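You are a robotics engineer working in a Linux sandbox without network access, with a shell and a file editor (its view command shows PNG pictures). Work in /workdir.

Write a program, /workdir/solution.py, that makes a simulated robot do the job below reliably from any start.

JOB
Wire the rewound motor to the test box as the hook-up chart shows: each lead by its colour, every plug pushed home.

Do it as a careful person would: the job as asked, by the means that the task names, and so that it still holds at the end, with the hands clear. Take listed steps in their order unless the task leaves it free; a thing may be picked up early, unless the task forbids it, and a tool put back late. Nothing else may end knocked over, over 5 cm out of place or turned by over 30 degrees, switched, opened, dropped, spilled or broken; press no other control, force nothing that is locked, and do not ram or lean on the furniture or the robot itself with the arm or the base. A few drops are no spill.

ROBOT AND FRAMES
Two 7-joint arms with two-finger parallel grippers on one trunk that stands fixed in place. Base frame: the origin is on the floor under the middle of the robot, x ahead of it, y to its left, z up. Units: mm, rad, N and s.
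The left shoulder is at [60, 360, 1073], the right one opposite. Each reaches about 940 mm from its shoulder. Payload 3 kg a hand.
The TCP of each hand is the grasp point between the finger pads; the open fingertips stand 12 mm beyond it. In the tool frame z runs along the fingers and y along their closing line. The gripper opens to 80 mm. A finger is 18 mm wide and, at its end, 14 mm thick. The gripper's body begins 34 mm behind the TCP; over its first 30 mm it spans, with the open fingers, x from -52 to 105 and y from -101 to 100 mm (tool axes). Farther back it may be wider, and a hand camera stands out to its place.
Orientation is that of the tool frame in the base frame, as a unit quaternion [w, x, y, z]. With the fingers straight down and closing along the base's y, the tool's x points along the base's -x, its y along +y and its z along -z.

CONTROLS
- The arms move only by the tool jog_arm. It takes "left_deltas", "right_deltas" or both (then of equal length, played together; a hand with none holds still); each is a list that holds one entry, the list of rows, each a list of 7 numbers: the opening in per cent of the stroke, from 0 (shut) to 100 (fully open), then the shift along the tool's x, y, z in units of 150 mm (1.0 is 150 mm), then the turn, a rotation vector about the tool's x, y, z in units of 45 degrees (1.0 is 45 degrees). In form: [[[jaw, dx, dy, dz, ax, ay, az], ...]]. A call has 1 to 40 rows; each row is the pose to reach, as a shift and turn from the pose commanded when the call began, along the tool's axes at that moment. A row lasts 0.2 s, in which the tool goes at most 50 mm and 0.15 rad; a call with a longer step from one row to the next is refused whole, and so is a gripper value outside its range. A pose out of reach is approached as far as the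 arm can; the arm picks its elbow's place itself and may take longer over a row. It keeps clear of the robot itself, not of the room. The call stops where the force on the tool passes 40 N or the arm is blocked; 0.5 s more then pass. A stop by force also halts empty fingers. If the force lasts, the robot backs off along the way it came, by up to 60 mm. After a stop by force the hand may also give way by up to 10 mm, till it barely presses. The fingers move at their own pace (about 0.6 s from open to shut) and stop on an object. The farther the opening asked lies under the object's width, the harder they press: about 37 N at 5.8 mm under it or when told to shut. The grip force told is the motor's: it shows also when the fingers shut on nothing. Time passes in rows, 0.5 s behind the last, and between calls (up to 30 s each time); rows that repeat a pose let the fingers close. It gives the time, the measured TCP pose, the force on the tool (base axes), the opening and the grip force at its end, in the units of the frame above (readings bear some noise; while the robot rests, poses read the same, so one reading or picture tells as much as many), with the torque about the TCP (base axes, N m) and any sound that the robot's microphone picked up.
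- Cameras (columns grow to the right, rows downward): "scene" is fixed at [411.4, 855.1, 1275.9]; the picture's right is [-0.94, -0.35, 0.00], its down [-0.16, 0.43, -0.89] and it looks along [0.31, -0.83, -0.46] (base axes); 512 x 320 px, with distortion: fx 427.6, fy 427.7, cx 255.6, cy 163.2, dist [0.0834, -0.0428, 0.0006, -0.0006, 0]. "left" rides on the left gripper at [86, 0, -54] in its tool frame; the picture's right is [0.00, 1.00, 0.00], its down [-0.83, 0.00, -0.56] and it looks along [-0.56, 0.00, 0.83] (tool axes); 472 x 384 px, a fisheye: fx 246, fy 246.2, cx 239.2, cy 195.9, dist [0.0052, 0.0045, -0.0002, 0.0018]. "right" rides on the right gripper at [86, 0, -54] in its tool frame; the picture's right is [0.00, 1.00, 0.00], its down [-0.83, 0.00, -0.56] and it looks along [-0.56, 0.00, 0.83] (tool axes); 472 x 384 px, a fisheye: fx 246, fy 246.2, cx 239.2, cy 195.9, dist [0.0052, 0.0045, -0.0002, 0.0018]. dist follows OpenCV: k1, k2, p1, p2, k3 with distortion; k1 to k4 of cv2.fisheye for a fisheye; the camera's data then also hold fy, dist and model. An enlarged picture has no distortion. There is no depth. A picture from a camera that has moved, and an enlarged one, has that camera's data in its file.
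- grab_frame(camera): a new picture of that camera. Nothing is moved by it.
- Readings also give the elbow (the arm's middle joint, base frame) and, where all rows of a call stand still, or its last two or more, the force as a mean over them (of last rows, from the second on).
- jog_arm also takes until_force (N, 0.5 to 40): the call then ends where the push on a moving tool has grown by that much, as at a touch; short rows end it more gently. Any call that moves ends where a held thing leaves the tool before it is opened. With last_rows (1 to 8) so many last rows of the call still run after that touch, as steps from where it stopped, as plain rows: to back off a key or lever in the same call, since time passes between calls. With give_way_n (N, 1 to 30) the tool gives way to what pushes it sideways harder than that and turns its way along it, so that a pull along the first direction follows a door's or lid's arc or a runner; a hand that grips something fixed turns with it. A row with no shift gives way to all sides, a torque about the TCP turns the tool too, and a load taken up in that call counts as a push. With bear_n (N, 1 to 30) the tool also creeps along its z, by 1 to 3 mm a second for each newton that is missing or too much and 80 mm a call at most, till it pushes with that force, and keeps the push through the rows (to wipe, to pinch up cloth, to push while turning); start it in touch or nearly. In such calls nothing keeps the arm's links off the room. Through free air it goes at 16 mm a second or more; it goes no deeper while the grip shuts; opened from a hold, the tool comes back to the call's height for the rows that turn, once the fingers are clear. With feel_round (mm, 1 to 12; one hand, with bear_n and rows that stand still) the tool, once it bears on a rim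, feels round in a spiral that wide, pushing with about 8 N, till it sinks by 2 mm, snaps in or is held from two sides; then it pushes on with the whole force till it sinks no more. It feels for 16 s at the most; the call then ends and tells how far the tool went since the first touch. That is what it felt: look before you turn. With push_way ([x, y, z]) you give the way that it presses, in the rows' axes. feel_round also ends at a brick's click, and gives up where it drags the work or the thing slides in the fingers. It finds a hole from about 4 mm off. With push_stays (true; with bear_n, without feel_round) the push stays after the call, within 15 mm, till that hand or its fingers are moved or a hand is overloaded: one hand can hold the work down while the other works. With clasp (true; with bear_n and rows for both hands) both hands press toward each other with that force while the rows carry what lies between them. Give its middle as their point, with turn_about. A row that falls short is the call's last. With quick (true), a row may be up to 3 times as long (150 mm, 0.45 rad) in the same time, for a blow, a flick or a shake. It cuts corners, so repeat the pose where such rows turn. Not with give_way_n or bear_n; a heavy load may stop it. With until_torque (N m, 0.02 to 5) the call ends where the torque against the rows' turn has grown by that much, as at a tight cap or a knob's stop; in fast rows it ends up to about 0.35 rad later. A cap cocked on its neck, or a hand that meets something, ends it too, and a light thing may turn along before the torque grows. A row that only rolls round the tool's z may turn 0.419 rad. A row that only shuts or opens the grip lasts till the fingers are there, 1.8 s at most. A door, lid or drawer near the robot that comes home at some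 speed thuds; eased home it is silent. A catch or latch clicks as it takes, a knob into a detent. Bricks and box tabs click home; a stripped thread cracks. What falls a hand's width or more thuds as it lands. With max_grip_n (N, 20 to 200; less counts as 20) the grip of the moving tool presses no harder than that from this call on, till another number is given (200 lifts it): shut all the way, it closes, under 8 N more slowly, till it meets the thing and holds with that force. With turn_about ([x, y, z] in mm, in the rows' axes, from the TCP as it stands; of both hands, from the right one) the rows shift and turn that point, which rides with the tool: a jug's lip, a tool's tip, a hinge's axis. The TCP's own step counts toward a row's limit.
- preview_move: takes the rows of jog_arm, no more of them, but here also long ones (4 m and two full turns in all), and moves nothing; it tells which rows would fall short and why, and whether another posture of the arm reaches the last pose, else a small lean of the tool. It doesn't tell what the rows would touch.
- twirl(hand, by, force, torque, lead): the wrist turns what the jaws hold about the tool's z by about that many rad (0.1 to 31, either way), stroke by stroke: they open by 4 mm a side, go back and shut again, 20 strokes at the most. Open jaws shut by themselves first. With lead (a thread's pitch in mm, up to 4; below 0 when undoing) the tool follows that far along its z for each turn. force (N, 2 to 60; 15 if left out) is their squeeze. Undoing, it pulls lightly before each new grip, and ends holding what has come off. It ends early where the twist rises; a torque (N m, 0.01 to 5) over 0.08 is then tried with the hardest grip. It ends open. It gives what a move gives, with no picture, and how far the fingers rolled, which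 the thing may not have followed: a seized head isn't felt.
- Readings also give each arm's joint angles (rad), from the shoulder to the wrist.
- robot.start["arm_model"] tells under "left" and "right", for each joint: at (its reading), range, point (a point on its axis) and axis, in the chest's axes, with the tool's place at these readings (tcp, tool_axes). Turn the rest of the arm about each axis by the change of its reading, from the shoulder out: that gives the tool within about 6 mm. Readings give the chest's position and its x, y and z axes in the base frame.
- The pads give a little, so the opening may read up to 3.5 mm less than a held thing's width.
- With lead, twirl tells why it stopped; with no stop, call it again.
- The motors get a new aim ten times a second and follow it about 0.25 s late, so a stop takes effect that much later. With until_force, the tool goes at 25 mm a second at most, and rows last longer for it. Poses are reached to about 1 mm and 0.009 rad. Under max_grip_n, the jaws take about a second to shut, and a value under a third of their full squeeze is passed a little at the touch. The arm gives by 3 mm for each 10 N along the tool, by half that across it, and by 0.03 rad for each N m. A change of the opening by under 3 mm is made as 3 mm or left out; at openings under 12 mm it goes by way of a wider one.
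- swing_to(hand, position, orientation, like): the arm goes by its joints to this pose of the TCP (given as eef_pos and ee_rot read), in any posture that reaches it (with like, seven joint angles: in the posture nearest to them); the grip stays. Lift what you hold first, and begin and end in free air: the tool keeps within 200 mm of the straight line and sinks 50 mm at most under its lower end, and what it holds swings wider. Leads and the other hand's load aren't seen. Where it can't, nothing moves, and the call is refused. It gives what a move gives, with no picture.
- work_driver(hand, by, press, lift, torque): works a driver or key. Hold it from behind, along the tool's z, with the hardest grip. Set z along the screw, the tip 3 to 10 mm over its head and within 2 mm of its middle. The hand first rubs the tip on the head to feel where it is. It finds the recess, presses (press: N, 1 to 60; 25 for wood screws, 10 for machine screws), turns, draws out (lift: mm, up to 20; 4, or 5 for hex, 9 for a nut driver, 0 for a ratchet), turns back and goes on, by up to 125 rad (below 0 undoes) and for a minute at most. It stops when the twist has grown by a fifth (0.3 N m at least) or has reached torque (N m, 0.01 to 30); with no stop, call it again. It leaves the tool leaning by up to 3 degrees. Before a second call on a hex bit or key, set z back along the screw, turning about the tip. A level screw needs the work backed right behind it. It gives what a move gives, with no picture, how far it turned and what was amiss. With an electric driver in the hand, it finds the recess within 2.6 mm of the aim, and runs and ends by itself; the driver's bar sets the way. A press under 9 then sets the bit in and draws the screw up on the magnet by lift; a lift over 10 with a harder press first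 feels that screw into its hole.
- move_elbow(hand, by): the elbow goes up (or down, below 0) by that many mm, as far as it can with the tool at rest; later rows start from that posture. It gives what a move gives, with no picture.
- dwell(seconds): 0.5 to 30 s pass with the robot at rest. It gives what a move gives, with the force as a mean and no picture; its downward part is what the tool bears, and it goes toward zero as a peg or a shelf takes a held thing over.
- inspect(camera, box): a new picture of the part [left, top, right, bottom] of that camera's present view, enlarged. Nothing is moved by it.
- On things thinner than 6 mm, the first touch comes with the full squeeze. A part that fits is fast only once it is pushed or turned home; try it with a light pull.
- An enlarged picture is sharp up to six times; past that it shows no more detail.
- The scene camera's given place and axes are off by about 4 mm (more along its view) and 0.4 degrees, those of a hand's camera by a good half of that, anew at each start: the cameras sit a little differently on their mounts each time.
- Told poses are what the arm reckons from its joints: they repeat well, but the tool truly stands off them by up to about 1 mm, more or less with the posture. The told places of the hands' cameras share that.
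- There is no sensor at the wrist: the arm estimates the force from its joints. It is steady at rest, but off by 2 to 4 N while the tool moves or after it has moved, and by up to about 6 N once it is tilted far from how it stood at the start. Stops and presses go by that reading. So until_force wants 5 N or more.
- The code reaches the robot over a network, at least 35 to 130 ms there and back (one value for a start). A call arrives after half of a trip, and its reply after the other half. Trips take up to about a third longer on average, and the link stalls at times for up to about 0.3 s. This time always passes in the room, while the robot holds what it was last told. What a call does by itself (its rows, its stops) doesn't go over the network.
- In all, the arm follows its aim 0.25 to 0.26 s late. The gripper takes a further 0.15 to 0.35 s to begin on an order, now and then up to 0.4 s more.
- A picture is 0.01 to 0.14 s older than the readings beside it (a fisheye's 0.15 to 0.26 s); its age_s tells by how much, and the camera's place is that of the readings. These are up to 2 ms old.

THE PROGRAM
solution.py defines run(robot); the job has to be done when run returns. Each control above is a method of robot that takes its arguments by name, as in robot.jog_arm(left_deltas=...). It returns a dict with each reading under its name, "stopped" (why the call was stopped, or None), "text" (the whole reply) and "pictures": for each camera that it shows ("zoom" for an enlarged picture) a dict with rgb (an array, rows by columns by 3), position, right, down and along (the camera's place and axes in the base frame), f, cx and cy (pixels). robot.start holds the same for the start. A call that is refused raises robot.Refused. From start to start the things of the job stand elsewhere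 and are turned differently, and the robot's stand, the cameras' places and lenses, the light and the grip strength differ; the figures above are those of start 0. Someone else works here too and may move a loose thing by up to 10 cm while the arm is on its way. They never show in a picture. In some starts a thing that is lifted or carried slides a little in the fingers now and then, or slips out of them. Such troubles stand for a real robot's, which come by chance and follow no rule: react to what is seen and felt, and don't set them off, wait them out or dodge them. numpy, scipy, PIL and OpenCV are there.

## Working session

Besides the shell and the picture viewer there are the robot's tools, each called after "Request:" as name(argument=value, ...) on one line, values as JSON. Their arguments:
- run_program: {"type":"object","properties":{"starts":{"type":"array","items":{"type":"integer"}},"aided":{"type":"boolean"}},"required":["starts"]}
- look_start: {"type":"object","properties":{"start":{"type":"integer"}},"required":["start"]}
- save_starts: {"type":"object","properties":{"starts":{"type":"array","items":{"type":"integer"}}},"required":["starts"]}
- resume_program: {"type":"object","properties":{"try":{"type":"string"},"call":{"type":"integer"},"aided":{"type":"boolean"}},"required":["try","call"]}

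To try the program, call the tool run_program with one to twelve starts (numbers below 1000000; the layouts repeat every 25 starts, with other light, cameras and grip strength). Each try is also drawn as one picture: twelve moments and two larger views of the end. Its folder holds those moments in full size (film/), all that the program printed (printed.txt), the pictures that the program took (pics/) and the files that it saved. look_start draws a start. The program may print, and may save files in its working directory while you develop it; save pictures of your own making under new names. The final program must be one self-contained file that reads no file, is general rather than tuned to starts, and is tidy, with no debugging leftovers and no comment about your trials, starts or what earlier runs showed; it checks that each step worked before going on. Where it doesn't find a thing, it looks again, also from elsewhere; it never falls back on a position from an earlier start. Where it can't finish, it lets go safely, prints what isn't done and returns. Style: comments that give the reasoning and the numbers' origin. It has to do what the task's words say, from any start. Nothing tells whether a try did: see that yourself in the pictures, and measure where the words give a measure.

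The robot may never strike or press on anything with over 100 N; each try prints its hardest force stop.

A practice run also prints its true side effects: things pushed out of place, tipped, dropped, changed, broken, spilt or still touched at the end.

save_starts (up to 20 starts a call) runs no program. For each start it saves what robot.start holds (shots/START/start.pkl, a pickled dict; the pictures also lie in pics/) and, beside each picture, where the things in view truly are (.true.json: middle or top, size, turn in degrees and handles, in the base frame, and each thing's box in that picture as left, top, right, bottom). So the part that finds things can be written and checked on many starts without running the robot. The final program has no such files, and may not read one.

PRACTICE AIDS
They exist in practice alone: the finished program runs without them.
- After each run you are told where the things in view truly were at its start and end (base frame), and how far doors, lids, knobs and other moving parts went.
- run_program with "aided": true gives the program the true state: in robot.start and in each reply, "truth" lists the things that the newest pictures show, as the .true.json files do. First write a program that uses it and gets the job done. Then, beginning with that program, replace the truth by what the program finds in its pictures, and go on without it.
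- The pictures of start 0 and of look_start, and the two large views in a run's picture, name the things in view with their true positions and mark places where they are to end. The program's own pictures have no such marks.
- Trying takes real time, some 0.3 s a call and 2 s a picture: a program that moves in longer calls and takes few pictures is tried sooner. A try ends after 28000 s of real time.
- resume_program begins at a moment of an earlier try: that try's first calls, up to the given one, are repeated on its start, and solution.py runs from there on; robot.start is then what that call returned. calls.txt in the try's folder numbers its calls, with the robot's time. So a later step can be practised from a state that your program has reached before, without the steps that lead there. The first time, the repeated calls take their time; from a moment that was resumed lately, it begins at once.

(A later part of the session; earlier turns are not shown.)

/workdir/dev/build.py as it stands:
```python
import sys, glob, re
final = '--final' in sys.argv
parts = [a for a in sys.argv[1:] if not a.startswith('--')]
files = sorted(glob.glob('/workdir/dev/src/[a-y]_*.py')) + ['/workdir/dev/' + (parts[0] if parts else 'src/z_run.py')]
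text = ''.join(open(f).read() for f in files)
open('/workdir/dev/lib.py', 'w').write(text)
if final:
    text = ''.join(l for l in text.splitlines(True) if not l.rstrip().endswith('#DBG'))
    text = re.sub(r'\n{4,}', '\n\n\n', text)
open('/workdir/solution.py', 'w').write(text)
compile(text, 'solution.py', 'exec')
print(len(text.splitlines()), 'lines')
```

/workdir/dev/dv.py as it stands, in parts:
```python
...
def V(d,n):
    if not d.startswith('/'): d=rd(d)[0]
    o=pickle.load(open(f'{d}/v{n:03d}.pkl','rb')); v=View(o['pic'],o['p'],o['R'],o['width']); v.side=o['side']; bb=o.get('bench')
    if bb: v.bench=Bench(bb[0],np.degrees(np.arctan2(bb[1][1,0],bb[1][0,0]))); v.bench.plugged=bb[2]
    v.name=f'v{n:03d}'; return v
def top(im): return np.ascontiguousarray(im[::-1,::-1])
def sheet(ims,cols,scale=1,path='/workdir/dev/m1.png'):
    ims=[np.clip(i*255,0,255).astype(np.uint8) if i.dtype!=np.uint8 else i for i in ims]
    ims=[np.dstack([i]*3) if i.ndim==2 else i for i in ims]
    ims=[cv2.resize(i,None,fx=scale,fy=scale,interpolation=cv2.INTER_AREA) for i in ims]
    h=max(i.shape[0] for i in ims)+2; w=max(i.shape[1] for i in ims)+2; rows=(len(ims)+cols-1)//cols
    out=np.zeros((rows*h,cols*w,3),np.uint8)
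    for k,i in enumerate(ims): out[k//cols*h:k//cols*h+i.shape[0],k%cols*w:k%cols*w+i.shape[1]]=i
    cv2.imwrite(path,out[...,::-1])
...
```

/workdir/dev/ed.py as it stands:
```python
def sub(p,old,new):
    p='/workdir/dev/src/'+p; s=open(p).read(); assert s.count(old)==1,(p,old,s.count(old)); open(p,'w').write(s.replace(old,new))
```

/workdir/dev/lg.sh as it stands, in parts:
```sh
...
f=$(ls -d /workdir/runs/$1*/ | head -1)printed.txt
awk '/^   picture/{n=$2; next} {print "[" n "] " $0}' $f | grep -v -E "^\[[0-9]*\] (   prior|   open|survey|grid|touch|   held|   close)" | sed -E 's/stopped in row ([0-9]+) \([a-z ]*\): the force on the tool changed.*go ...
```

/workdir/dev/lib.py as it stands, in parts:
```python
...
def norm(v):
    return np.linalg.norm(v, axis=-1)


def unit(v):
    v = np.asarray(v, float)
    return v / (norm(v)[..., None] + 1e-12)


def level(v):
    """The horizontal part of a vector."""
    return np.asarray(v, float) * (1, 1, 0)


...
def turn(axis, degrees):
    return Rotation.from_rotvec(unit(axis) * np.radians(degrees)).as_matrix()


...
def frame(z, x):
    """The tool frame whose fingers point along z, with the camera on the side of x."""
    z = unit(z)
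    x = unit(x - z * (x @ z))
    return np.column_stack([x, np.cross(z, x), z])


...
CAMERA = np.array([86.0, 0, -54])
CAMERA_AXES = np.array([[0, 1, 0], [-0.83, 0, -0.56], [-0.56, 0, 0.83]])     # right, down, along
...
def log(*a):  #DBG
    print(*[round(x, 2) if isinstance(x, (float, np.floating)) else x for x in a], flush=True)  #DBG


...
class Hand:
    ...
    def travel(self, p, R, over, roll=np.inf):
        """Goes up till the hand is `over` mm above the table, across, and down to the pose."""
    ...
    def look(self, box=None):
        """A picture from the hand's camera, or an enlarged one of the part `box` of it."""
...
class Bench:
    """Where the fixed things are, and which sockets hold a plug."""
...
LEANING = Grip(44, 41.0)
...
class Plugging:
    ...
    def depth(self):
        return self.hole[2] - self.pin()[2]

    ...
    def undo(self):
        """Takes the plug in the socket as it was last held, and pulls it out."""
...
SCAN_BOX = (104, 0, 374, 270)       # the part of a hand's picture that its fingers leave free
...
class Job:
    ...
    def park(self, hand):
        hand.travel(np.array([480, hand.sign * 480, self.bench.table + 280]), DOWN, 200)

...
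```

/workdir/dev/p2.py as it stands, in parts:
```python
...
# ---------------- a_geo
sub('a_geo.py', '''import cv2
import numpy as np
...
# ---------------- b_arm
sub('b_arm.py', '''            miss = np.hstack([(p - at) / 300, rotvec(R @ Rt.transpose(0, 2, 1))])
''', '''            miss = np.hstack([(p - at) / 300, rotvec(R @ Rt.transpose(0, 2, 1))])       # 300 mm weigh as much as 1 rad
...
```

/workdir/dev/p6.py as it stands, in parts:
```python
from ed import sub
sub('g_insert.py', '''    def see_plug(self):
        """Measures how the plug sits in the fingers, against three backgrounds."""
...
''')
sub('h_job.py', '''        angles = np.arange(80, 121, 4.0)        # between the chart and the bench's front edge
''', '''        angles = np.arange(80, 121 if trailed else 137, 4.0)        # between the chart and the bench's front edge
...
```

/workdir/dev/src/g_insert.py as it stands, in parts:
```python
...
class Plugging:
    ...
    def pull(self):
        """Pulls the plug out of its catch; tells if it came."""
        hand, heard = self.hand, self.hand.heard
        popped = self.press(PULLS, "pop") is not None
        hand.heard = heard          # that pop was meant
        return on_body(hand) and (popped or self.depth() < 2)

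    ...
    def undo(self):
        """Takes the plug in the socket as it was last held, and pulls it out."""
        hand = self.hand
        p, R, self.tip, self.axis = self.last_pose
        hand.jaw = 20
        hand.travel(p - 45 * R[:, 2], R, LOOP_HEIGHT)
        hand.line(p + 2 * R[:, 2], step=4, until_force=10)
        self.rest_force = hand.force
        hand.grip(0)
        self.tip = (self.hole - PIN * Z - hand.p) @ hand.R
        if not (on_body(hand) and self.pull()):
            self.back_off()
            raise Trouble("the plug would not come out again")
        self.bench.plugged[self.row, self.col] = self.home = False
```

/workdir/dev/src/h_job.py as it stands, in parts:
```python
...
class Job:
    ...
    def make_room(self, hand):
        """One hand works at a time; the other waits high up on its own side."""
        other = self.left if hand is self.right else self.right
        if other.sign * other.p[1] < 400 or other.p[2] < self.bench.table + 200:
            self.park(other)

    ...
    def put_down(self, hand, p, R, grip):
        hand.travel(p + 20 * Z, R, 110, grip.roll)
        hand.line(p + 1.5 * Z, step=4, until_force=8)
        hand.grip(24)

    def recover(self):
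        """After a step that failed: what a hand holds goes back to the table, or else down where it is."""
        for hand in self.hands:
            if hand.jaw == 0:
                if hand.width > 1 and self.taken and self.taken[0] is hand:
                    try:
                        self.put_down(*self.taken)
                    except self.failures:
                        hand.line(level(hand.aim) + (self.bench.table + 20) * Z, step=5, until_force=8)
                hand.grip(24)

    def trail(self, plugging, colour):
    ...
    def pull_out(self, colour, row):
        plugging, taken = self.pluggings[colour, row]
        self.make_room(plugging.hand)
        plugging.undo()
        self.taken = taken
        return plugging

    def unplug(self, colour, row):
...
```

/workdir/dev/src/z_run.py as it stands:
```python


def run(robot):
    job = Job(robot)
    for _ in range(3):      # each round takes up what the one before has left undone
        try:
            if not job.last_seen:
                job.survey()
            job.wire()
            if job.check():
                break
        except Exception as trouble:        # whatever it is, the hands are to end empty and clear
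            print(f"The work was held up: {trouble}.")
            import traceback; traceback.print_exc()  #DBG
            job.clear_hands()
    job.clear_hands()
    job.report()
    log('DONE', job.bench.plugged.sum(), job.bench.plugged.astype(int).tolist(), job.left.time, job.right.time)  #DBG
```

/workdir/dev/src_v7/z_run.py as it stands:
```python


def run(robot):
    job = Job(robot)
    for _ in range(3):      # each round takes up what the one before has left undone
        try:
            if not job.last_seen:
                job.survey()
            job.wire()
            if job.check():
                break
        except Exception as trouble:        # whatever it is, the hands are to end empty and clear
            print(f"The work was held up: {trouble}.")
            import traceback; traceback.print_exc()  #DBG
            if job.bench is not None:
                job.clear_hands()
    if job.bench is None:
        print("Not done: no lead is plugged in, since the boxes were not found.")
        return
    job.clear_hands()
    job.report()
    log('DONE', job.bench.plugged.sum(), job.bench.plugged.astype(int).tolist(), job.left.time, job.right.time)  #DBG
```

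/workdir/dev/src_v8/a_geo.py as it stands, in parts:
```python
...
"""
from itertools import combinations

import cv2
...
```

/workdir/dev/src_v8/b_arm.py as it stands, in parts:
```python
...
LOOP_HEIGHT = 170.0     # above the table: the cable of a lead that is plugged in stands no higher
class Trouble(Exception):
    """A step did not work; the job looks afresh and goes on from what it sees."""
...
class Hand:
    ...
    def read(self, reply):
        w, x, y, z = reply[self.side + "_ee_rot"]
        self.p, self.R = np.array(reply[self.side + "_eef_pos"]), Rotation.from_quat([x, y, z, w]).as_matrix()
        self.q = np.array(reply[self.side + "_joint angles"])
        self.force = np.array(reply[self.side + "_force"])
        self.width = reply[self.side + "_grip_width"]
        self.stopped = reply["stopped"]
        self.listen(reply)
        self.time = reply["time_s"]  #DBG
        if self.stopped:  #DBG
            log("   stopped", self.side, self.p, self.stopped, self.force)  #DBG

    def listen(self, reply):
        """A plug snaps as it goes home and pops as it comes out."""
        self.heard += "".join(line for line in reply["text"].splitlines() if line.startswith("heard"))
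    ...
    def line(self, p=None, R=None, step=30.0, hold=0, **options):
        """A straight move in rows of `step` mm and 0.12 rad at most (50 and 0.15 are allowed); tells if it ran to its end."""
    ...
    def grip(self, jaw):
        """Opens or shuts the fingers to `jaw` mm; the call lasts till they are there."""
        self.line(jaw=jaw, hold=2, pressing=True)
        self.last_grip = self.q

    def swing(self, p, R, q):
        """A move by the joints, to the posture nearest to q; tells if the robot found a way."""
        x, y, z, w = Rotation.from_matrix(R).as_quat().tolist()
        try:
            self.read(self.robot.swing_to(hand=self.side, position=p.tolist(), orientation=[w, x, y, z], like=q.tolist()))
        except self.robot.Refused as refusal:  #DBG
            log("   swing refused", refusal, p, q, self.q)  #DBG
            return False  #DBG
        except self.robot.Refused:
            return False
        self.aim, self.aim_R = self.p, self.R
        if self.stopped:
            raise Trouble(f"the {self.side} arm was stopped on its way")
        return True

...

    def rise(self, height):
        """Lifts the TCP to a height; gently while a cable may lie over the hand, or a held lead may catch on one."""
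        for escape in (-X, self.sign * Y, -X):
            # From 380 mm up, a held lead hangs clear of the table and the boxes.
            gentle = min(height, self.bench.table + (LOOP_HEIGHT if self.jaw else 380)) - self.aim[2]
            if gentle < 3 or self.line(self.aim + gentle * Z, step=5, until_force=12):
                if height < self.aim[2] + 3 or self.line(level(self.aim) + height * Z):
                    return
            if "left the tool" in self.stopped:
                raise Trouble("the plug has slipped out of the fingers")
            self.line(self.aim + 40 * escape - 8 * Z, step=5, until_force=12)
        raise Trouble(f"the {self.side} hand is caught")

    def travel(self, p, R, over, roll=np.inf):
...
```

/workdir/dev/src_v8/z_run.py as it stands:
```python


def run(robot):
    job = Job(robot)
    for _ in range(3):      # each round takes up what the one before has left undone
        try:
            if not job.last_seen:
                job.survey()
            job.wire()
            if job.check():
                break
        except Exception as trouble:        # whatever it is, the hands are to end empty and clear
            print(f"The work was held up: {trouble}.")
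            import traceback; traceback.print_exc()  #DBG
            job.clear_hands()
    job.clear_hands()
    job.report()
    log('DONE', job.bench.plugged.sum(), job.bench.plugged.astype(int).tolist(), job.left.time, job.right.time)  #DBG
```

Request:
resume_program(try="048_start154", call=319)

```text
start 154: the program crashed; ended at 744 s after 121 calls; force stops 36, the hardest at 69 N; side effects: test black lead is still touched; picture: runs/054_start154/film.png
truly, at the start (base frame, mm): red test lead middle [677.0, 349.0, 724.0]; red plug middle [608.0, 272.0, 726.0], turned 154.0 degrees; red plug middle [646.0, 247.0, 726.0], turned 147.0 degrees; blue test lead middle [595.0, -289.0, 722.0]; blue plug middle [611.0, -185.0, 726.0], turned -21.0 degrees; blue plug middle [652.0, -201.0, 726.0], turned 103.0 degrees; yellow test lead middle [703.0, 346.0, 724.0]; yellow plug middle [719.0, 244.0, 726.0], turned 17.0 degrees; yellow plug middle [759.0, 255.0, 726.0], turned 23.0 degrees; black test lead middle [740.0, -337.0, 723.0]; black plug middle [703.0, -238.0, 726.0], turned 179.0 degrees; black plug middle [746.0, -232.0, 726.0], turned 17.0 degrees; green test lead middle [822.0, 326.0, 722.0]; green plug middle [812.0, 221.0, 726.0], turned 12.0 degrees; green plug middle [855.0, 226.0, 726.0], turned -180.0 degrees; white test lead middle [812.0, -381.0, 723.0]
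truly, at the end (base frame, mm): red test lead middle [855.0, 103.0, 755.0]; red plug middle [772.0, 215.0, 726.0], turned 40.0 degrees; red plug middle [812.0, 60.0, 772.0], turned 167.0 degrees; blue test lead middle [595.0, -289.0, 722.0]; blue plug middle [611.0, -185.0, 726.0], turned -21.0 degrees; blue plug middle [652.0, -201.0, 726.0], turned 103.0 degrees; yellow test lead middle [762.0, 27.0, 786.0]; yellow plug middle [812.0, -20.0, 772.0], turned 171.0 degrees; yellow plug middle [697.0, 20.0, 772.0], turned -135.0 degrees; black test lead middle [713.0, -27.0, 857.0]; black plug middle [811.0, 20.0, 773.0], turned 2.0 degrees; black plug middle [696.0, -20.0, 776.0], turned 155.0 degrees; green test lead middle [822.0, 326.0, 722.0]; green plug middle [812.0, 221.0, 726.0], turned 13.0 degrees; green plug middle [855.0, 226.0, 726.0], turned -180.0 degrees; white test lead middle [843.0, -185.0, 728.0]
 from after the stop); the commanded pose is now the measured one [ 11.2   5.3 -16. ]
   stopped right [652.  -58.5 907.1] stopped in row 3 (right hand): the force on the tool changed by as much as was asked; the commanded pose now lies on the row's line, as far along as the tool got [ 12.3   6.8 -14.8]
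With the white lead, the right hand is caught; looking again.
   stopped right [653.6 -57.9 910.1] stopped in row 2 (right hand): the force on the tool passed its limit at 55 N (the readings are from after the stop); the commanded pose is now the measured one [ 11.3   6.6 -19.1]
   stopped right [650.  -57.1 906.3] stopped in row 3 (right hand): the force on the tool changed by as much as was asked; the commanded pose now lies on the row's line, as far along as the tool got [ 11.3   6.4 -12.7]
   stopped right [652.1 -57.1 912.3] stopped in row 2 (right hand): the force on the tool passed its limit at 57 N (the readings are from after the stop); the commanded pose is now the measured one [ 3.4  2.5 -8.8]
   stopped right [655.2 -68.8 905. ] stopped in row 6 (right hand): the force on the tool changed by as much as was asked; the commanded pose now lies on the row's line, as far along as the tool got [ 12.    7.  -12.8]
   stopped right [656.5 -66.3 911.8] stopped in row 2 (right hand): the force on the tool passed its limit at 63 N (the readings are from after the stop); the commanded pose is now the measured one [  8.1   5.6 -15.8]
   stopped right [654.3 -65.3 907.7] stopped in row 3 (right hand): the force on the tool changed by as much as was asked; the commanded pose now lies on the row's line, as far along as the tool got [ 11.8   8.6 -13.1]
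Traceback (most recent call last):
  File "solution.py", line 1762, in run
    job.park(job.right)
    ~~~~~~~~^^^^^^^^^^^
  File "solution.py", line 1337, in park
    hand.travel(np.array([480, hand.sign * 480, self.bench.table + 280]), DOWN, 200)
    ~~~~~~~~~~~^^^^^^^^^^^^^^^^^^^^^^^^^^^^^^^^^^^^^^^^^^^^^^^^^^^^^^^^^^^^^^^^^^^^^
  File "solution.py", line 392, in travel
    self.rise(lifted(self.aim, self.aim_R)[2])
    ~~~~~~~~~^^^^^^^^^^^^^^^^^^^^^^^^^^^^^^^^^
  File "solution.py", line 384, in rise
    raise Trouble(f"the {self.side} hand is caught")
<run_path>.Trouble: the right hand is caught
```

```bash
cd /workdir/dev && sed 's/(right hand): the force on the tool//; s/the commanded pose.*got//; s/(the readings.*one//; s/  */ /g' ../runs/054_start154/printed.txt | grep -v "picture\|miss" | head -40 | cut -c1-150; ls ../runs/054_start154/film
```

```text
 held [ 0.34 -2.33 5.85 0.74 -0.07 0. ] q 4.69 tip [26.01 -2.37 32.54]
 socket [ 1.59 -0.38 3.86] clear 0.55
 stopped right [805.6 -66.2 803. ] stopped in row 14 changed by as much as was asked; [0.5 0.4 1.2]
 held [ 0.09 0.25 -0.35 -0.06 -0.02 0. ] q 3.95 tip [25.8 -2.14 32.88]
 hole touch [-1.49 0.04 -0.72] tip moved [-0.39 -0.22 -0.11] tilt [ 0.03 0. -1. ] reach 44.8
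 poke -1.15 0 [-0.92 0.27 -4.28] [-2.59 0.15 5. ]
 steepen 9.68
FAKE
 press -12 0 [-2.02 -0.99 -9.3 ] [ 0.27 1.71 -0.6 ] 11.5
 press -17 1 [-3.83 -0.17 1.4 ] [1.49 0.65 1.5 ] 11.5
 press -21 2 [-6.29 -0.29 15.4 ] [0.64 0.63 0.2 ] 11.5
 stopped right [ 792.8 -129.7 824.9] stopped passed its limit at 49 N [-0.9 11.5 -4.3]
With the white lead, the right arm was stopped on its way; looking again.
 stopped right [ 781.7 -132.1 827.9] stopped passed its limit at 48 N [-1. 11.3 -5.6]
 stopped right [ 784.3 -136.4 788.6] stopped in row 11 changed by as much as was asked; [1.8 7. 0.4]
===== white 1 False
 stopped right [ 781.5 -131.7 842.8] stopped in row 14 changed by as much as was asked; [-1.9 3.8 -1.5]
 stopped right [ 740. -126.8 865.4] stopped in row 9 changed by as much as was asked; [ 0.7 5.3 -2.2]
 stopped right [ 737.3 -132.2 859. ] stopped in row 5 changed by as much as was asked; [ 2.1 5.8 -3.3]
 stopped right [ 733.8 -123.9 874.3] stopped in row 6 changed by as much as was asked; [ 1.6 7.5 -3.5]
With the white lead, the right hand is caught; looking again.
===== white 1 False
 stopped right [ 693.8 -114.8 877.1] stopped in row 5 changed by as much as was asked; [ 6.4 9.2 -5.9]
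 stopped right [ 677.5 -109.8 870.8] stopped in row 6 changed by as much as was asked; [ 7.4 7.4 -5.3]
 stopped right [ 677.5 -104.4 879.3] stopped in row 4 changed by as much as was asked; [ 6.7 8.7 -5.7]
 stopped right [ 678.8 -111.6 872.2] stopped in row 5 changed by as much as was asked; [ 6.4 7.7 -5.6]
 stopped right [ 678.4 -107.1 877.7] stopped in row 4 changed by as much as was asked; [ 9.1 7.9 -7.4]
 stopped right [ 666.8 -102.6 872.7] stopped in row 5 changed by as much as was asked; [ 9.2 9.2 -5.5]
With the white lead, the right hand is caught; looking again.
===== white 1 False
 stopped right [667.7 -98.1 879.7] stopped in row 4 changed by as much as was asked; [ 7.1 8.9 -7.4]
 stopped right [658.5 -93.5 874.3] stopped in row 5 changed by as much as was asked; [ 9.8 9.3 -6.7]
 stopped right [660.4 -89.8 881.4] stopped in row 3 changed by as much as was asked; [ 9.9 9.1 -7.3]
 stopped right [ 663.3 -100.1 875.1] stopped in row 5 changed by as much as was asked; [10. 7.7 -6.5]
 stopped right [663.9 -94.6 881.2] stopped in row 3 changed by as much as was asked; [ 7.9 7.9 -6.3]
 stopped right [656.7 -91.3 876.5] stopped in row 4 changed by as much as was asked; [12.3 7.6 -6.9]
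With the white lead, the right hand is caught; looking again.
===== white 1 False
 stopped right [659.4 -85.3 890.1] stopped in row 2 passed its limit at 49 N [ 9.1 9.6 -10.5]
 stopped right [659. -84.7 887.7] stopped in row 2 changed by as much as was asked; [ 12.7 8.4 -10.1]
00_568s.png
01_598s.png
02_598s.png
03_631s.png
04_631s.png
05_665s.png
06_665s.png
07_701s.png
08_701s.png
09_738s.png
10_738s.png
11_744s.png
```

View /workdir/runs/054_start154/film.png

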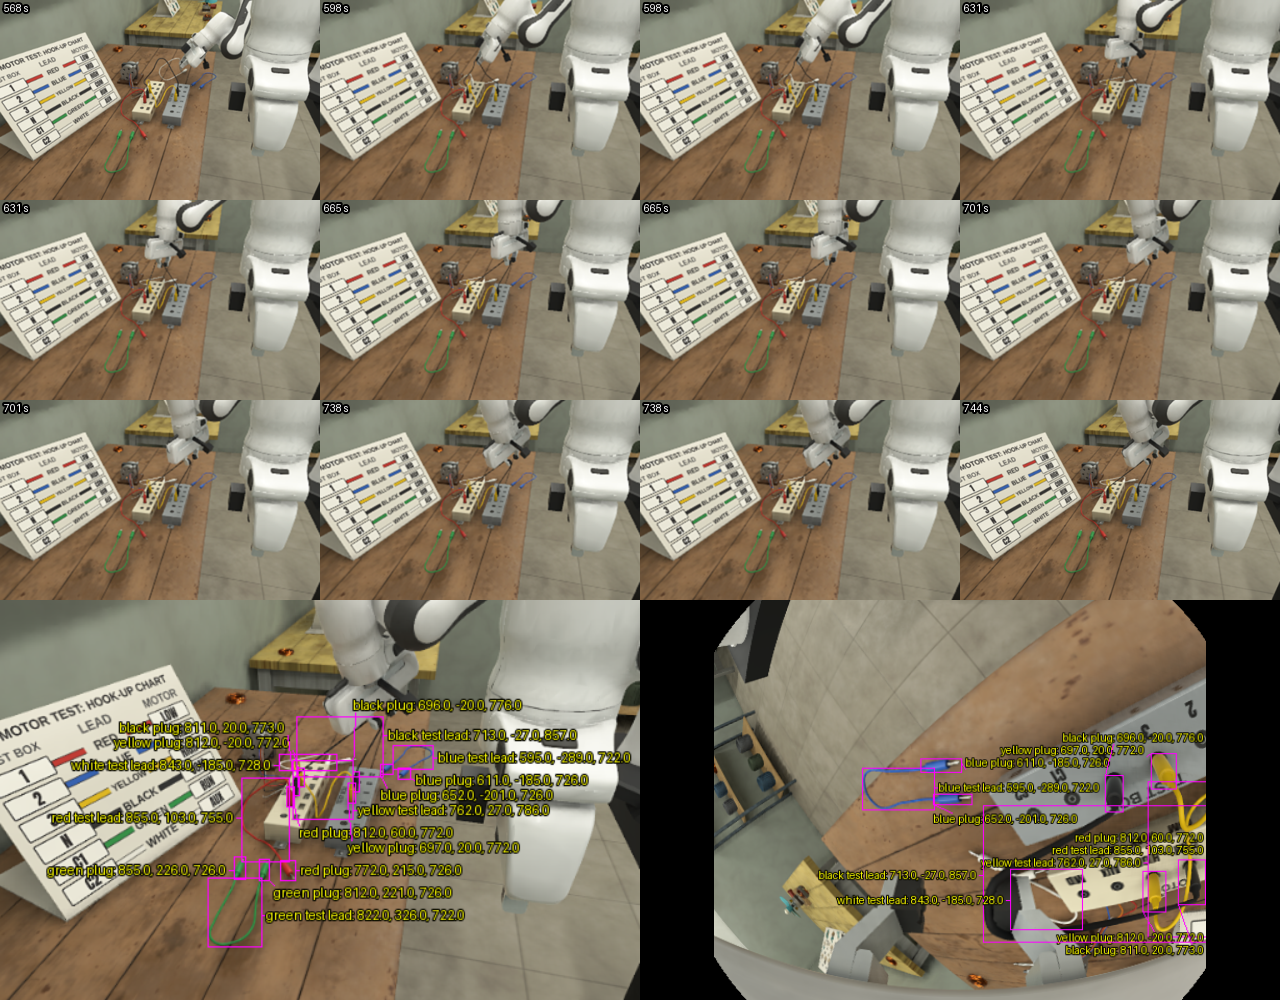

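```bash
cd /workdir/dev && python3 - <<'E'
from ed import sub
sub('b_arm.py', """        for escape in (-X, self.sign * Y, -X):
""", """        for way in (-unit(level(self.aim_R[:, 0])), self.sign * Y, -X, None):
""")
sub('b_arm.py', """            self.line(self.aim + 40 * escape - 8 * Z, step=5, until_force=12)
        raise Trouble(f"the {self.side} hand is caught")
""", '''            self.line(self.aim - 20 * Z, step=5, until_force=12)        # slackens what holds it
            if way is not None:
                self.unhook(way)
        raise Trouble(f"the {self.side} hand is caught")

    def unhook(self, way):
        """Moves aside, with the camera's bracket pointing steeply down, so that a loop of cable slides off it."""
        bracket = self.aim_R[:, 0]
        R = turn(np.cross(Z, bracket), max(55 + np.degrees(np.arcsin(bracket[2])), 0) * (bracket[2] < 0.5)) @ self.aim_R
        self.line(self.aim + (self.aim_R - R) @ CAMERA + 60 * way - 30 * Z * (norm(R[2] - self.aim_R[2]) > 0.5), R, step=5, until_force=12)
''')
E
grep -n "swing_to" ../runs/054_start154/calls.txt | tail -8; sed -n '352,364p' ../runs/054_start154/calls.txt | tr '\n' ';'
cat > e20.py <<'E'


def run(robot):
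    job = Job(robot)
    hand = job.right
    b = job.bench = job.left.bench = hand.bench = Bench(np.array([694.14, -3.05, 758.2]), 0.038)
    log(hand.p, hand.R.T, hand.width)
    hand.rise(b.table + 280)
    log(hand.p, hand.R.T, hand.width)
    job.park(hand)
E
python3 build.py e20.py
```

```text
298:298 519.9 s swing_to
299:299 522.6 s swing_to
304:304 529.8 s swing_to
315:315 558.4 s swing_to
316:316 560.1 s swing_to
342:342 600.3 s swing_to
350:350 620.4 s swing_to
353:353 623.6 s swing_to
352 622.5 s jog_arm;353 623.6 s swing_to;354 626.2 s jog_arm;355 628.0 s jog_arm;356 631.4 s jog_arm;357 633.7 s jog_arm;358 636.1 s jog_arm;359 637.6 s jog_arm;360 639.5 s jog_arm;361 641.8 s jog_arm;362 643.7 s jog_arm;363 645.5 s jog_arm;364 647.1 s jog_arm;1744 lines
```

Request:
resume_program(try="054_start154", call=355)

```text
start 154: the program crashed; ended at 649 s after 11 calls; force stops 2, the hardest at 49 N; side effects: test black lead is still touched; picture: runs/055_start154/film.png
truly, at the start (base frame, mm): red test lead middle [677.0, 349.0, 724.0]; red plug middle [608.0, 272.0, 726.0], turned 154.0 degrees; red plug middle [646.0, 247.0, 726.0], turned 147.0 degrees; blue test lead middle [595.0, -289.0, 722.0]; blue plug middle [611.0, -185.0, 726.0], turned -21.0 degrees; blue plug middle [652.0, -201.0, 726.0], turned 103.0 degrees; yellow test lead middle [703.0, 346.0, 724.0]; yellow plug middle [719.0, 244.0, 726.0], turned 17.0 degrees; yellow plug middle [759.0, 255.0, 726.0], turned 23.0 degrees; black test lead middle [740.0, -337.0, 723.0]; black plug middle [703.0, -238.0, 726.0], turned 179.0 degrees; black plug middle [746.0, -232.0, 726.0], turned 17.0 degrees; green test lead middle [822.0, 326.0, 722.0]; green plug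 middle [812.0, 221.0, 726.0], turned 12.0 degrees; green plug middle [855.0, 226.0, 726.0], turned -180.0 degrees; white test lead middle [812.0, -381.0, 723.0]
truly, at the end (base frame, mm): red test lead middle [855.0, 103.0, 755.0]; red plug middle [772.0, 215.0, 726.0], turned 40.0 degrees; red plug middle [812.0, 60.0, 772.0], turned 167.0 degrees; blue test lead middle [595.0, -289.0, 722.0]; blue plug middle [611.0, -185.0, 726.0], turned -21.0 degrees; blue plug middle [652.0, -201.0, 726.0], turned 103.0 degrees; yellow test lead middle [762.0, 26.0, 786.0]; yellow plug middle [812.0, -20.0, 772.0], turned 172.0 degrees; yellow plug middle [697.0, 20.0, 772.0], turned -134.0 degrees; black test lead middle [748.0, -53.0, 840.0]; black plug middle [812.0, 20.0, 772.0], turned 9.0 degrees; black plug middle [697.0, -20.0, 772.0], turned -176.0 degrees; green test lead middle [822.0, 326.0, 722.0]; green plug middle [812.0, 221.0, 726.0], turned 13.0 degrees; green plug middle [855.0, 226.0, 726.0], turned -180.0 degrees; white test lead middle [841.0, -182.0, 729.0]
[ 783.9 -136.7  789.2] [[-0.86  0.52  0.03]
 [ 0.51  0.84  0.16]
 [ 0.06  0.15 -0.99]] 23.5
   stopped right [ 780.9 -131.   845.3] stopped in row 14 (right hand): the force on the tool changed by as much as was asked; the commanded pose now lies on the row's line, as far along as the tool got [-1.8  3.6 -2. ]
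   stopped right [ 792.1 -134.8  838.2] stopped in row 7 (right hand): the force on the tool changed by as much as was asked; the commanded pose now lies on the row's line, as far along as the tool got [-2.9  4.9 -1. ]
   stopped right [ 788.7 -127.9  853.9] stopped in row 6 (right hand): the force on the tool changed by as much as was asked; the commanded pose now lies on the row's line, as far along as the tool got [-2.   5.7 -0.6]
   stopped right [ 786.9 -138.9  843.8] stopped in row 6 (right hand): the force on the tool changed by as much as was asked; the commanded pose now lies on the row's line, as far along as the tool got [-0.5  6.4 -0.2]
   stopped right [ 783.7 -130.4  860.1] stopped in row 6 (right hand): the force on the tool changed by as much as was asked; the commanded pose now lies on the row's line, as far along as the tool got [-0.5  6.9 -0.2]
   stopped right [ 718.3 -124.9  881.8] stopped in row 5 (right hand): the force on the tool changed by as much as was asked; the commanded pose now lies on the row's line, as far along as the tool got [2.9 6.3 0.5]
Traceback (most recent call last):
  File "solution.py", line 1742, in run
    hand.rise(b.table + 280)
    ~~~~~~~~~^^^^^^^^^^^^^^^
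  File "solution.py", line 386, in rise
    raise Trouble(f"the {self.side} hand is caught")
<run_path>.Trouble: the right hand is caught
```

```bash
cd /workdir/dev && cat > e20.py <<'E'


def run(robot):
    job = Job(robot)
    hand, left = job.right, job.left
    b = job.bench = job.left.bench = hand.bench = Bench(np.array([694.14, -3.05, 758.2]), 0.038)
    for eye in (np.array([560, 60, 900.]), np.array([780, 110, 950.])):
        d = unit(hand.p + (-30, 20, 50) - eye)
        Rc = frame(d, np.cross(d, Z))      # x right, y down
        R = Rc @ np.diag([-1, -1, 1]) @ CAMERA_AXES
        R = frame(R[:, 2], R[:, 0])
        try:
            left.travel(eye - R @ CAMERA, R, 200)
            left.look(SCAN_BOX)
        except Trouble as t:
            log(t)
    r = robot.inspect(camera="scene", box=[200, 20, 330, 180])
    cv2.imwrite("sc.png", r["pictures"]["zoom"]["rgb"][..., ::-1])
E
python3 build.py e20.py
```

```text
1752 lines
```

Request:
resume_program(try="054_start154", call=355)

```text
start 154: the program ran to its end; ended at 636 s after 9 calls; force stops 0; side effects: test black lead is still touched; picture: runs/056_start154/film.png
truly, at the start (base frame, mm): red test lead middle [677.0, 349.0, 724.0]; red plug middle [608.0, 272.0, 726.0], turned 154.0 degrees; red plug middle [646.0, 247.0, 726.0], turned 147.0 degrees; blue test lead middle [595.0, -289.0, 722.0]; blue plug middle [611.0, -185.0, 726.0], turned -21.0 degrees; blue plug middle [652.0, -201.0, 726.0], turned 103.0 degrees; yellow test lead middle [703.0, 346.0, 724.0]; yellow plug middle [719.0, 244.0, 726.0], turned 17.0 degrees; yellow plug middle [759.0, 255.0, 726.0], turned 23.0 degrees; black test lead middle [740.0, -337.0, 723.0]; black plug middle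 [703.0, -238.0, 726.0], turned 179.0 degrees; black plug middle [746.0, -232.0, 726.0], turned 17.0 degrees; green test lead middle [822.0, 326.0, 722.0]; green plug middle [812.0, 221.0, 726.0], turned 12.0 degrees; green plug middle [855.0, 226.0, 726.0], turned -180.0 degrees; white test lead middle [812.0, -381.0, 723.0]
truly, at the end (base frame, mm): red test lead middle [855.0, 103.0, 755.0]; red plug middle [772.0, 215.0, 726.0], turned 40.0 degrees; red plug middle [812.0, 60.0, 772.0], turned 167.0 degrees; blue test lead middle [595.0, -289.0, 722.0]; blue plug middle [611.0, -185.0, 726.0], turned -21.0 degrees; blue plug middle [652.0, -201.0, 726.0], turned 103.0 degrees; yellow test lead middle [762.0, 27.0, 786.0]; yellow plug middle [812.0, -20.0, 772.0], turned 171.0 degrees; yellow plug middle [697.0, 20.0, 772.0], turned -135.0 degrees; black test lead middle [778.0, -60.0, 812.0]; black plug middle [812.0, 20.0, 772.0], turned 12.0 degrees; black plug middle [697.0, -20.0, 772.0], turned -174.0 degrees; green test lead middle [822.0, 326.0, 722.0]; green plug middle [812.0, 221.0, 726.0], turned 13.0 degrees; green plug middle [855.0, 226.0, 726.0], turned -180.0 degrees; white test lead middle [841.0, -182.0, 729.0]
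   picture 1 left t 631.9
   picture 2 left t 636.2
```

```bash
cd /workdir/dev && python3 - <<'E'
from dv import *
ims=[top(V('056',n).rgb) for n in (1,2)]+[cv2.imread('/workdir/runs/056_start154/sc.png')[...,::-1]]
sheet(ims,3,0.85)
E
```

```text
(no output)
```

View /workdir/dev/m1.png

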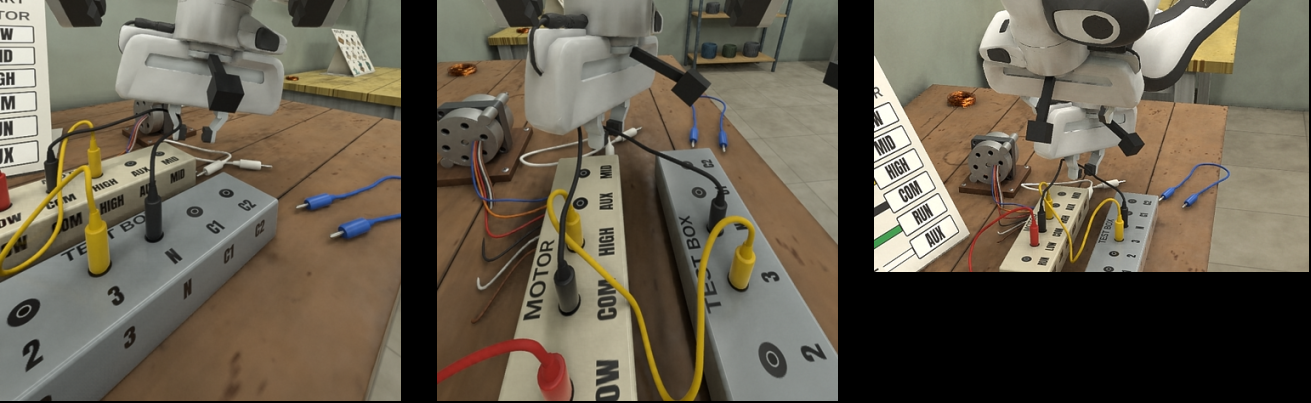

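```bash
cd /workdir/dev && cp src_v8/b_arm.py src/b_arm.py && python3 - <<'E'
from ed import sub
sub('b_arm.py', """        for escape in (-X, self.sign * Y, -X):
""", """        for twist in (0, 40, -80, 40):
""")
sub('b_arm.py', """            self.line(self.aim + 40 * escape - 8 * Z, step=5, until_force=12)
""", '''            # A loop can lodge behind a finger's pad. It springs out once it is slack, so the hand follows its pull.
            self.line(self.aim + 60 * unit(level(self.force)) - 15 * Z, turn(Z, twist) @ self.aim_R, step=5, until_force=12)
''')
sub('g_insert.py', """        hand.jaw = 20
        hand.travel(p - 45 * R[:, 2], R, LOOP_HEIGHT)
""", """        hand.rise(self.bench.table + 200)
        hand.grip(0)        # open fingers would come down astride a cable
        hand.travel(p - 45 * R[:, 2], R, LOOP_HEIGHT)
        hand.grip(20)
""")
sub('h_job.py', """        hand.travel(p + 20 * Z, R, 110, grip.roll)
""", """        # In the leaning grip the lead is loose at its other end, and can pass over the loops of the others.
        hand.travel(p + 20 * Z, R, LOOP_HEIGHT if grip.angle == LEANING.angle else 110, grip.roll)
""")
E
cat > e20.py <<'E'


def run(robot):
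    job = Job(robot)
    hand = job.right
    b = job.bench = job.left.bench = hand.bench = Bench(np.array([694.14, -3.05, 758.2]), 0.038)
    hand.rise(b.table + 280)
    log(hand.p, hand.width)
    job.park(hand)
E
python3 build.py e20.py
```

```text
1739 lines
```

Request:
resume_program(try="054_start154", call=355)

```text
start 154: the program ran to its end; ended at 643 s after 6 calls; force stops 0; side effects: none; picture: runs/057_start154/film.png
truly, at the start (base frame, mm): red test lead middle [677.0, 349.0, 724.0]; red plug middle [608.0, 272.0, 726.0], turned 154.0 degrees; red plug middle [646.0, 247.0, 726.0], turned 147.0 degrees; blue test lead middle [595.0, -289.0, 722.0]; blue plug middle [611.0, -185.0, 726.0], turned -21.0 degrees; blue plug middle [652.0, -201.0, 726.0], turned 103.0 degrees; yellow test lead middle [703.0, 346.0, 724.0]; yellow plug middle [719.0, 244.0, 726.0], turned 17.0 degrees; yellow plug middle [759.0, 255.0, 726.0], turned 23.0 degrees; black test lead middle [740.0, -337.0, 723.0]; black plug middle [703.0, -238.0, 726.0], turned 179.0 degrees; black plug middle [746.0, -232.0, 726.0], turned 17.0 degrees; green test lead middle [822.0, 326.0, 722.0]; green plug middle [812.0, 221.0, 726.0], turned 12.0 degrees; green plug middle [855.0, 226.0, 726.0], turned -180.0 degrees; white test lead middle [812.0, -381.0, 723.0]
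truly, at the end (base frame, mm): red test lead middle [855.0, 103.0, 755.0]; red plug middle [772.0, 215.0, 726.0], turned 40.0 degrees; red plug middle [812.0, 60.0, 772.0], turned 167.0 degrees; blue test lead middle [595.0, -289.0, 722.0]; blue plug middle [611.0, -185.0, 726.0], turned -21.0 degrees; blue plug middle [652.0, -201.0, 726.0], turned 103.0 degrees; yellow test lead middle [762.0, 27.0, 786.0]; yellow plug middle [812.0, -20.0, 772.0], turned 171.0 degrees; yellow plug middle [697.0, 20.0, 772.0], turned -134.0 degrees; black test lead middle [776.0, -56.0, 827.0]; black plug middle [812.0, 20.0, 772.0], turned 12.0 degrees; black plug middle [697.0, -20.0, 772.0], turned -175.0 degrees; green test lead middle [822.0, 326.0, 722.0]; green plug middle [812.0, 221.0, 726.0], turned 13.0 degrees; green plug middle [855.0, 226.0, 726.0], turned -180.0 degrees; white test lead middle [841.0, -182.0, 729.0]
   stopped right [ 781.3 -130.6  845.2] stopped in row 14 (right hand): the force on the tool changed by as much as was asked; the commanded pose now lies on the row's line, as far along as the tool got [-1.6  3.7 -1.9]
[758.3 -78.1 998.8] 23.5
```

```bash
cd /workdir/dev && python3 - <<'E'
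from ed import sub
sub('b_arm.py', '''            # A loop can lodge behind a finger's pad. It springs out once it is slack, so the hand follows its pull.
            self.line(self.aim + 60 * unit(level(self.force)) - 15 * Z, turn(Z, twist) @ self.aim_R, step=5, until_force=12)
''', '''            self.slacken(twist)
''')
sub('b_arm.py', '''    def rise(self, height):
''', '''    def slacken(self, twist=0):
        """Follows what pulls at the hand: a loop of cable that has lodged behind a pad springs out once it is slack."""
        self.line(self.aim + 60 * unit(level(self.force)) - 15 * Z, turn(Z, twist) @ self.aim_R, step=5, until_force=12)

    def rise(self, height):
''')
sub('b_arm.py', '''        if self.stopped:
            raise Trouble(f"the {self.side} arm was stopped on its way")
''', '''        if self.stopped:
            if "force" in self.stopped:
                self.slacken()
            raise Trouble(f"the {self.side} arm was stopped on its way")
''')
E
grep -h "stopped" ../runs/054_start154/printed.txt | sed -n 2,3p; python3 build.py e19.py
```

```text
   stopped right [ 792.8 -129.7  824.9] stopped (right hand): the force on the tool passed its limit at 49 N (the readings are from after the stop); the commanded pose is now the measured one [-0.9 11.5 -4.3]
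With the white lead, the right arm was stopped on its way; looking again.
1773 lines
```

Request:
resume_program(try="048_start154", call=319)

```text
start 154: the program ran to its end; ended at 1011 s after 244 calls; force stops 2, the hardest at 54 N; side effects: none; picture: runs/058_start154/film.png
truly, at the start (base frame, mm): red test lead middle [677.0, 349.0, 724.0]; red plug middle [608.0, 272.0, 726.0], turned 154.0 degrees; red plug middle [646.0, 247.0, 726.0], turned 147.0 degrees; blue test lead middle [595.0, -289.0, 722.0]; blue plug middle [611.0, -185.0, 726.0], turned -21.0 degrees; blue plug middle [652.0, -201.0, 726.0], turned 103.0 degrees; yellow test lead middle [703.0, 346.0, 724.0]; yellow plug middle [719.0, 244.0, 726.0], turned 17.0 degrees; yellow plug middle [759.0, 255.0, 726.0], turned 23.0 degrees; black test lead middle [740.0, -337.0, 723.0]; black plug middle [703.0, -238.0, 726.0], turned 179.0 degrees; black plug middle [746.0, -232.0, 726.0], turned 17.0 degrees; green test lead middle [822.0, 326.0, 722.0]; green plug middle [812.0, 221.0, 726.0], turned 12.0 degrees; green plug middle [855.0, 226.0, 726.0], turned -180.0 degrees; white test lead middle [812.0, -381.0, 723.0]
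truly, at the end (base frame, mm): red test lead middle [855.0, 103.0, 755.0]; red plug middle [772.0, 215.0, 726.0], turned 40.0 degrees; red plug middle [812.0, 60.0, 772.0], turned 167.0 degrees; blue test lead middle [595.0, -289.0, 722.0]; blue plug middle [611.0, -185.0, 726.0], turned -21.0 degrees; blue plug middle [652.0, -201.0, 726.0], turned 103.0 degrees; yellow test lead middle [762.0, 28.0, 787.0]; yellow plug middle [812.0, -20.0, 772.0], turned 171.0 degrees; yellow plug middle [697.0, 20.0, 772.0], turned -135.0 degrees; black test lead middle [781.0, -43.0, 835.0]; black plug middle [812.0, 20.0, 772.0], turned 12.0 degrees; black plug middle [697.0, -20.0, 772.0], turned -174.0 degrees; green test lead middle [822.0, 326.0, 722.0]; green plug middle [812.0, 221.0, 726.0], turned 13.0 degrees; green plug middle [855.0, 226.0, 726.0], turned -180.0 degrees; white test lead middle [753.0, -89.0, 797.0]
   hole touch [-0.43 -0.06 -1.11] tip moved [0.19 0.05 0.79] tilt [ 0.  0. -1.] reach 38.7
   poke 0.0 0 [ 0.08 -0.25 -4.06] [-3.4 -0.3  2.5]
   steepen 0
With the white lead, FAKE; looking again.
   press -12 0 [-2.2 -0.3 -7.9] [ 0.8 -2.1 -2. ] 11.3
   press -17 1 [-3.4  -1.05  0.8 ] [ 1.2 -1.7 -0.6] 11.3
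   press -21 2 [-5.85 -2.7  14.  ] [-0.3 -1.3  0. ] 11.3
===== white 0 True
    heard: thud
   picture 30 right t 915.1
   picture 31 right t 916.7
search white [ 697.34 -228.78  724.2 ] [<white [ 729.8 -250.7  724.2] yaw -167 dip -0 s 0.93>]
   pick right <white [ 729.8 -250.7  724.2] yaw -167 dip -0 s 0.93> <grip -90 skew 0 open 26>
   picture 32 right t 927.1
   close <white [ 728.5 -244.8  724.2] yaw -167 dip -0 s 0.92>
   picture 33 right t 929.6
   close <white [ 728.6 -245.5  724.2] yaw -167 dip -0 s 0.83>
   gripped 11.1 z 0.1 [ 0.11  0.93  0.07  1.58 -0.09  0.64 -3.16]
   prior [-38.28  -0.     7.52] [-1.  0. -0.]
   picture 34 right t 947.4
   picture 35 right t 949.2
   picture 36 right t 950.9
   held [ 2.19  2.38  4.65  0.41 -0.26 -0.  ] q 2.55 tip [-40.46  -2.2    2.6 ]
   picture 37 right t 953.7
   socket [ 3.01 -5.4   3.32] clear 0.75
   stopped right [ 688.  -104.6  798.5] stopped in row 14 (right hand): the force on the tool changed by as much as was asked; the commanded pose now lies on the row's line, as far along as the tool got [0.6 3.2 6.7]
   picture 38 right t 958.2
   held [-0.59 -0.2   0.11  0.3   0.01 -0.01] q 2.95 tip [-39.87  -1.99   2.32]
   hole touch [-1.1  -0.15 -2.84] tip moved [0.29 0.21 0.59] tilt [ 0.01  0.   -1.  ] reach 40.3
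   poke 0.0 0 [ 0.22  0.41 -4.08] [-1.6 -3.1  4.4]
   steepen 0
   press 14 0 [ 0.1   0.25 -9.56] [-1.  -3.   9.8] 11.1
   press 18 0 [  0.08   0.55 -10.06] [ 0.8 -1.6 20.7] 11.1
   press 20 1 [ -0.32   0.15 -11.16] [ 2.9 -1.1 18.9] 11.1
   press 22 2 [ -0.69   0.06 -12.04] [ 2.2 -2.3 19.6] 11.1
    heard: snap
   press 24 3 [ -1.12   0.31 -16.16] [-1.7 -3.8 12.4] 11.1
   press 26 4 [ -2.38   0.45 -18.71] [-4.3 -4.3 23. ] 11.1
   DATA right 0 sized [ -3.48   0.3  -21.55] touch [ -2.38   0.45 -18.71] leap 5.0
   picture 39 right t 1009.2
   picture 40 right t 1010.8
check [ 1.    1.   -0.09  0.15  1.    0.16  1.   -0.36 -0.17 -0.47  0.13  1.  ] [ 1.    1.   -0.23  0.14  1.    0.11  0.99 -0.41 -0.3  -0.42  0.06  0.22] [0, 0]
Not done: the red lead in test socket 1, the green lead in test socket 5, the green lead in motor socket 1, the blue lead in test socket 2, the blue lead in motor socket 6.
```

```bash
cd /workdir/dev && sed 's/(right hand): the force on the tool//; s/the commanded pose.*got//; s/(the readings.*one//; s/  */ /g' ../runs/058_start154/printed.txt | grep -v "picture\|miss\|held\|socket\|prior\|close" | head -48 | cut -c1-140; grep -c thud ../runs/04[58]*/printed.txt
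```

```text
 stopped right [807.1 -66.4 802.5] stopped in row 17 changed by as much as was asked; [0.9 2. 1.3]
 hole touch [-2.1 0.05 -1.57] tip moved [-0.02 0.33 0. ] tilt [ 0.03 0.01 -1. ] reach 44.3
 poke -3.45 0 [-2.87 0.39 -3.9 ] [-3.15 -1.46 2. ]
 steepen 9.7
FAKE
 press -12 0 [-1.76 -1.38 -8.41] [-1.13 -2.36 -0.4 ] 11.5
 press -17 1 [-3.69 -1.14 2.29] [-0.44 -2.81 -3.3 ] 11.5
 press -21 2 [-6.1 -0.44 12.9 ] [ 0.11 -1.84 -1.7 ] 11.5
 stopped right [ 800.9 -111.2 874.3] stopped passed its limit at 54 N [-1. 10. -8.4]
With the white lead, the right arm was stopped on its way; looking again.
 stopped right [ 787.5 -113. 866.3] stopped passed its limit at 49 N [ 0.3 13.4 -7.3]
 stopped right [794.3 -61.9 784.3] stopped in row 17 changed by as much as was asked; [-0.4 0.1 0. ]
===== white 1 False
search white [ 760. -245. 724.] [<white [ 763.8 -176.8 724.2] yaw -142 dip -0 s 0.92>]
 move to <white [ 754.1 -253. 724.2] yaw 90 dip -0 s 1.00>
 pick right <white [ 763.8 -176.8 724.2] yaw -142 dip -0 s 0.92> <grip -90 skew 0 open 26>
 gripped 11.3 z 0.1 [ 0. 1.09 0.35 1.31 -0.43 0.81 -3.34]
===== white 1 False
search white [ 754.14 -253.05 724.2 ] [<white [ 754.6 -251.6 724.2] yaw 103 dip -0 s 0.94>, <white [ 817.6 -228.4 724.2] yaw 169 dip -0 s 0.
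 pick right <white [ 754.6 -251.6 724.2] yaw 103 dip -0 s 0.94> <grip 44 skew 0 open 26>
 gripped 11.3 z 0.04 [-0.08 1.14 0.07 1.2 0.78 1.18 0.85]
 rest <white [ 746.2 -218.7 724.2] yaw -132 dip -0 s 1.00> way -112.0 low 14.0
 trailed [ 0.51 -0.57 -0.6 ] [ 0.48 0.93 -0.05 1.67 0.29 -0.2 -0.17]
 stopped right [804.3 -65.7 803.4] stopped in row 16 changed by as much as was asked; [1.3 0.4 1.9]
 hole touch [-1.19 0.04 -0.6 ] tip moved [ 0.17 -0.03 -0.23] tilt [ 0.04 -0. -1. ] reach 45.2
 poke 0.0 0 [ 1.08 0.15 -4.62] [-1.91 -0.93 3. ]
 steepen 9.12
 press 14 0 [ 1.9 0.22 -11.06] [1.55 0.52 9.5 ] 11.3
 heard: snap
 press 18 0 [ 1.95 0.39 -15.24] [-0.21 0.92 9.7 ] 11.3
 press 20 1 [ 1.59 0.47 -15.32] [ 1.57 1.79 19.8 ] 11.3
 DATA right 1 sized [ 0.4 0.5 -15.92] touch [ 1.59 0.47 -15.32] leap 6.17
===== white 0 False
search white [ 746.25 -218.74 724.2 ] [<white [ 748.2 -286.6 724.2] yaw -54 dip -0 s 0.94>]
 ready right (<white [ 748.2 -286.6 724.2] yaw -54 dip -0 s 0.94>, <grip -90 skew 15 open 31>)
===== white 0 True
search white [ 748.24 -286.58 724.2 ] [<white [ 748.6 -285.7 724.2] yaw -54 dip -0 s 0.94>]
 pick right <white [ 748.6 -285.7 724.2] yaw -54 dip -0 s 0.94> <grip -90 skew 15 open 31>
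 gripped 11.3 z 0.2 [ 0.76 1.19 -0.81 1.5 1. 0.91 0.3 ]
 stopped right [ 688.8 -104.9 796.9] stopped in row 13 changed by as much as was asked; [1.2 2.1 3.6]
 hole touch [-0.43 -0.06 -1.11] tip moved [0.19 0.05 0.79] tilt [ 0. 0. -1.] reach 38.7
 poke 0.0 0 [ 0.08 -0.25 -4.06] [-3.4 -0.3 2.5]
 steepen 0
With the white lead, FAKE; looking again.
 press -12 0 [-2.2 -0.3 -7.9] [ 0.8 -2.1 -2. ] 11.3
 press -17 1 [-3.4 -1.05 0.8 ] [ 1.2 -1.7 -0.6] 11.3
 press -21 2 [-5.85 -2.7 14. ] [-0.3 -1.3 0. ] 11.3
===== white 0 True
../runs/045_start55/printed.txt:0
../runs/045_start57/printed.txt:0
../runs/045_start60/printed.txt:0
../runs/045_start84/printed.txt:0
../runs/048_start126/printed.txt:0
../runs/048_start154/printed.txt:0
../runs/048_start158/printed.txt:0
../runs/048_start161/printed.txt:0
../runs/048_start57/printed.txt:0
../runs/048_start60/printed.txt:0
```

```bash
cd /workdir/dev && python3 - <<'E'
from ed import sub
h='h_job.py'
sub(h, '''        self.make_room(plugging.hand)
        plugging.undo()
        self.taken = taken
        return plugging
''', '''        hand, self.taken = plugging.hand, None
        self.make_room(hand)
        plugging.undo()
        hand.rise(hand.aim[2] + plugging.depth() + 50)      # over the seated plugs
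        # Another lead's loop may have been shut in behind the plug, so the hand leaves gently.
        if not hand.line(hand.aim + 130 * unit(level(taken[1] - hand.p)), step=5, until_force=12):
            raise Trouble("a cable is caught between the fingers")
        self.taken = taken
        return plugging
''')
sub(h, '''            if hand.jaw == 0:
                if hand.width > 1 and self.taken and self.taken[0] is hand:
                    try:
                        self.put_down(*self.taken)
                    except self.failures:
                        hand.line(level(hand.aim) + (self.bench.table + 20) * Z, step=5, until_force=8)
                hand.grip(24)
''', '''            if hand.holds() and self.taken and self.taken[0] is hand:
                with suppress(*self.failures):
                    self.put_down(*self.taken)
            if hand.holds():
                hand.line(level(hand.aim) + (self.bench.table + 20) * Z, step=5, until_force=8)
            if hand.jaw == 0:
                hand.grip(24)
''')
sub('b_arm.py', '''    def swing(self, p, R, q):
''', '''    def holds(self):
        return self.jaw == 0 and self.width > 1

    def swing(self, p, R, q):
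''')
sub('a_geo.py', "from itertools import combinations\n", "from contextlib import suppress\nfrom itertools import combinations\n")
E
python3 build.py e19.py
```

```text
1782 lines
```

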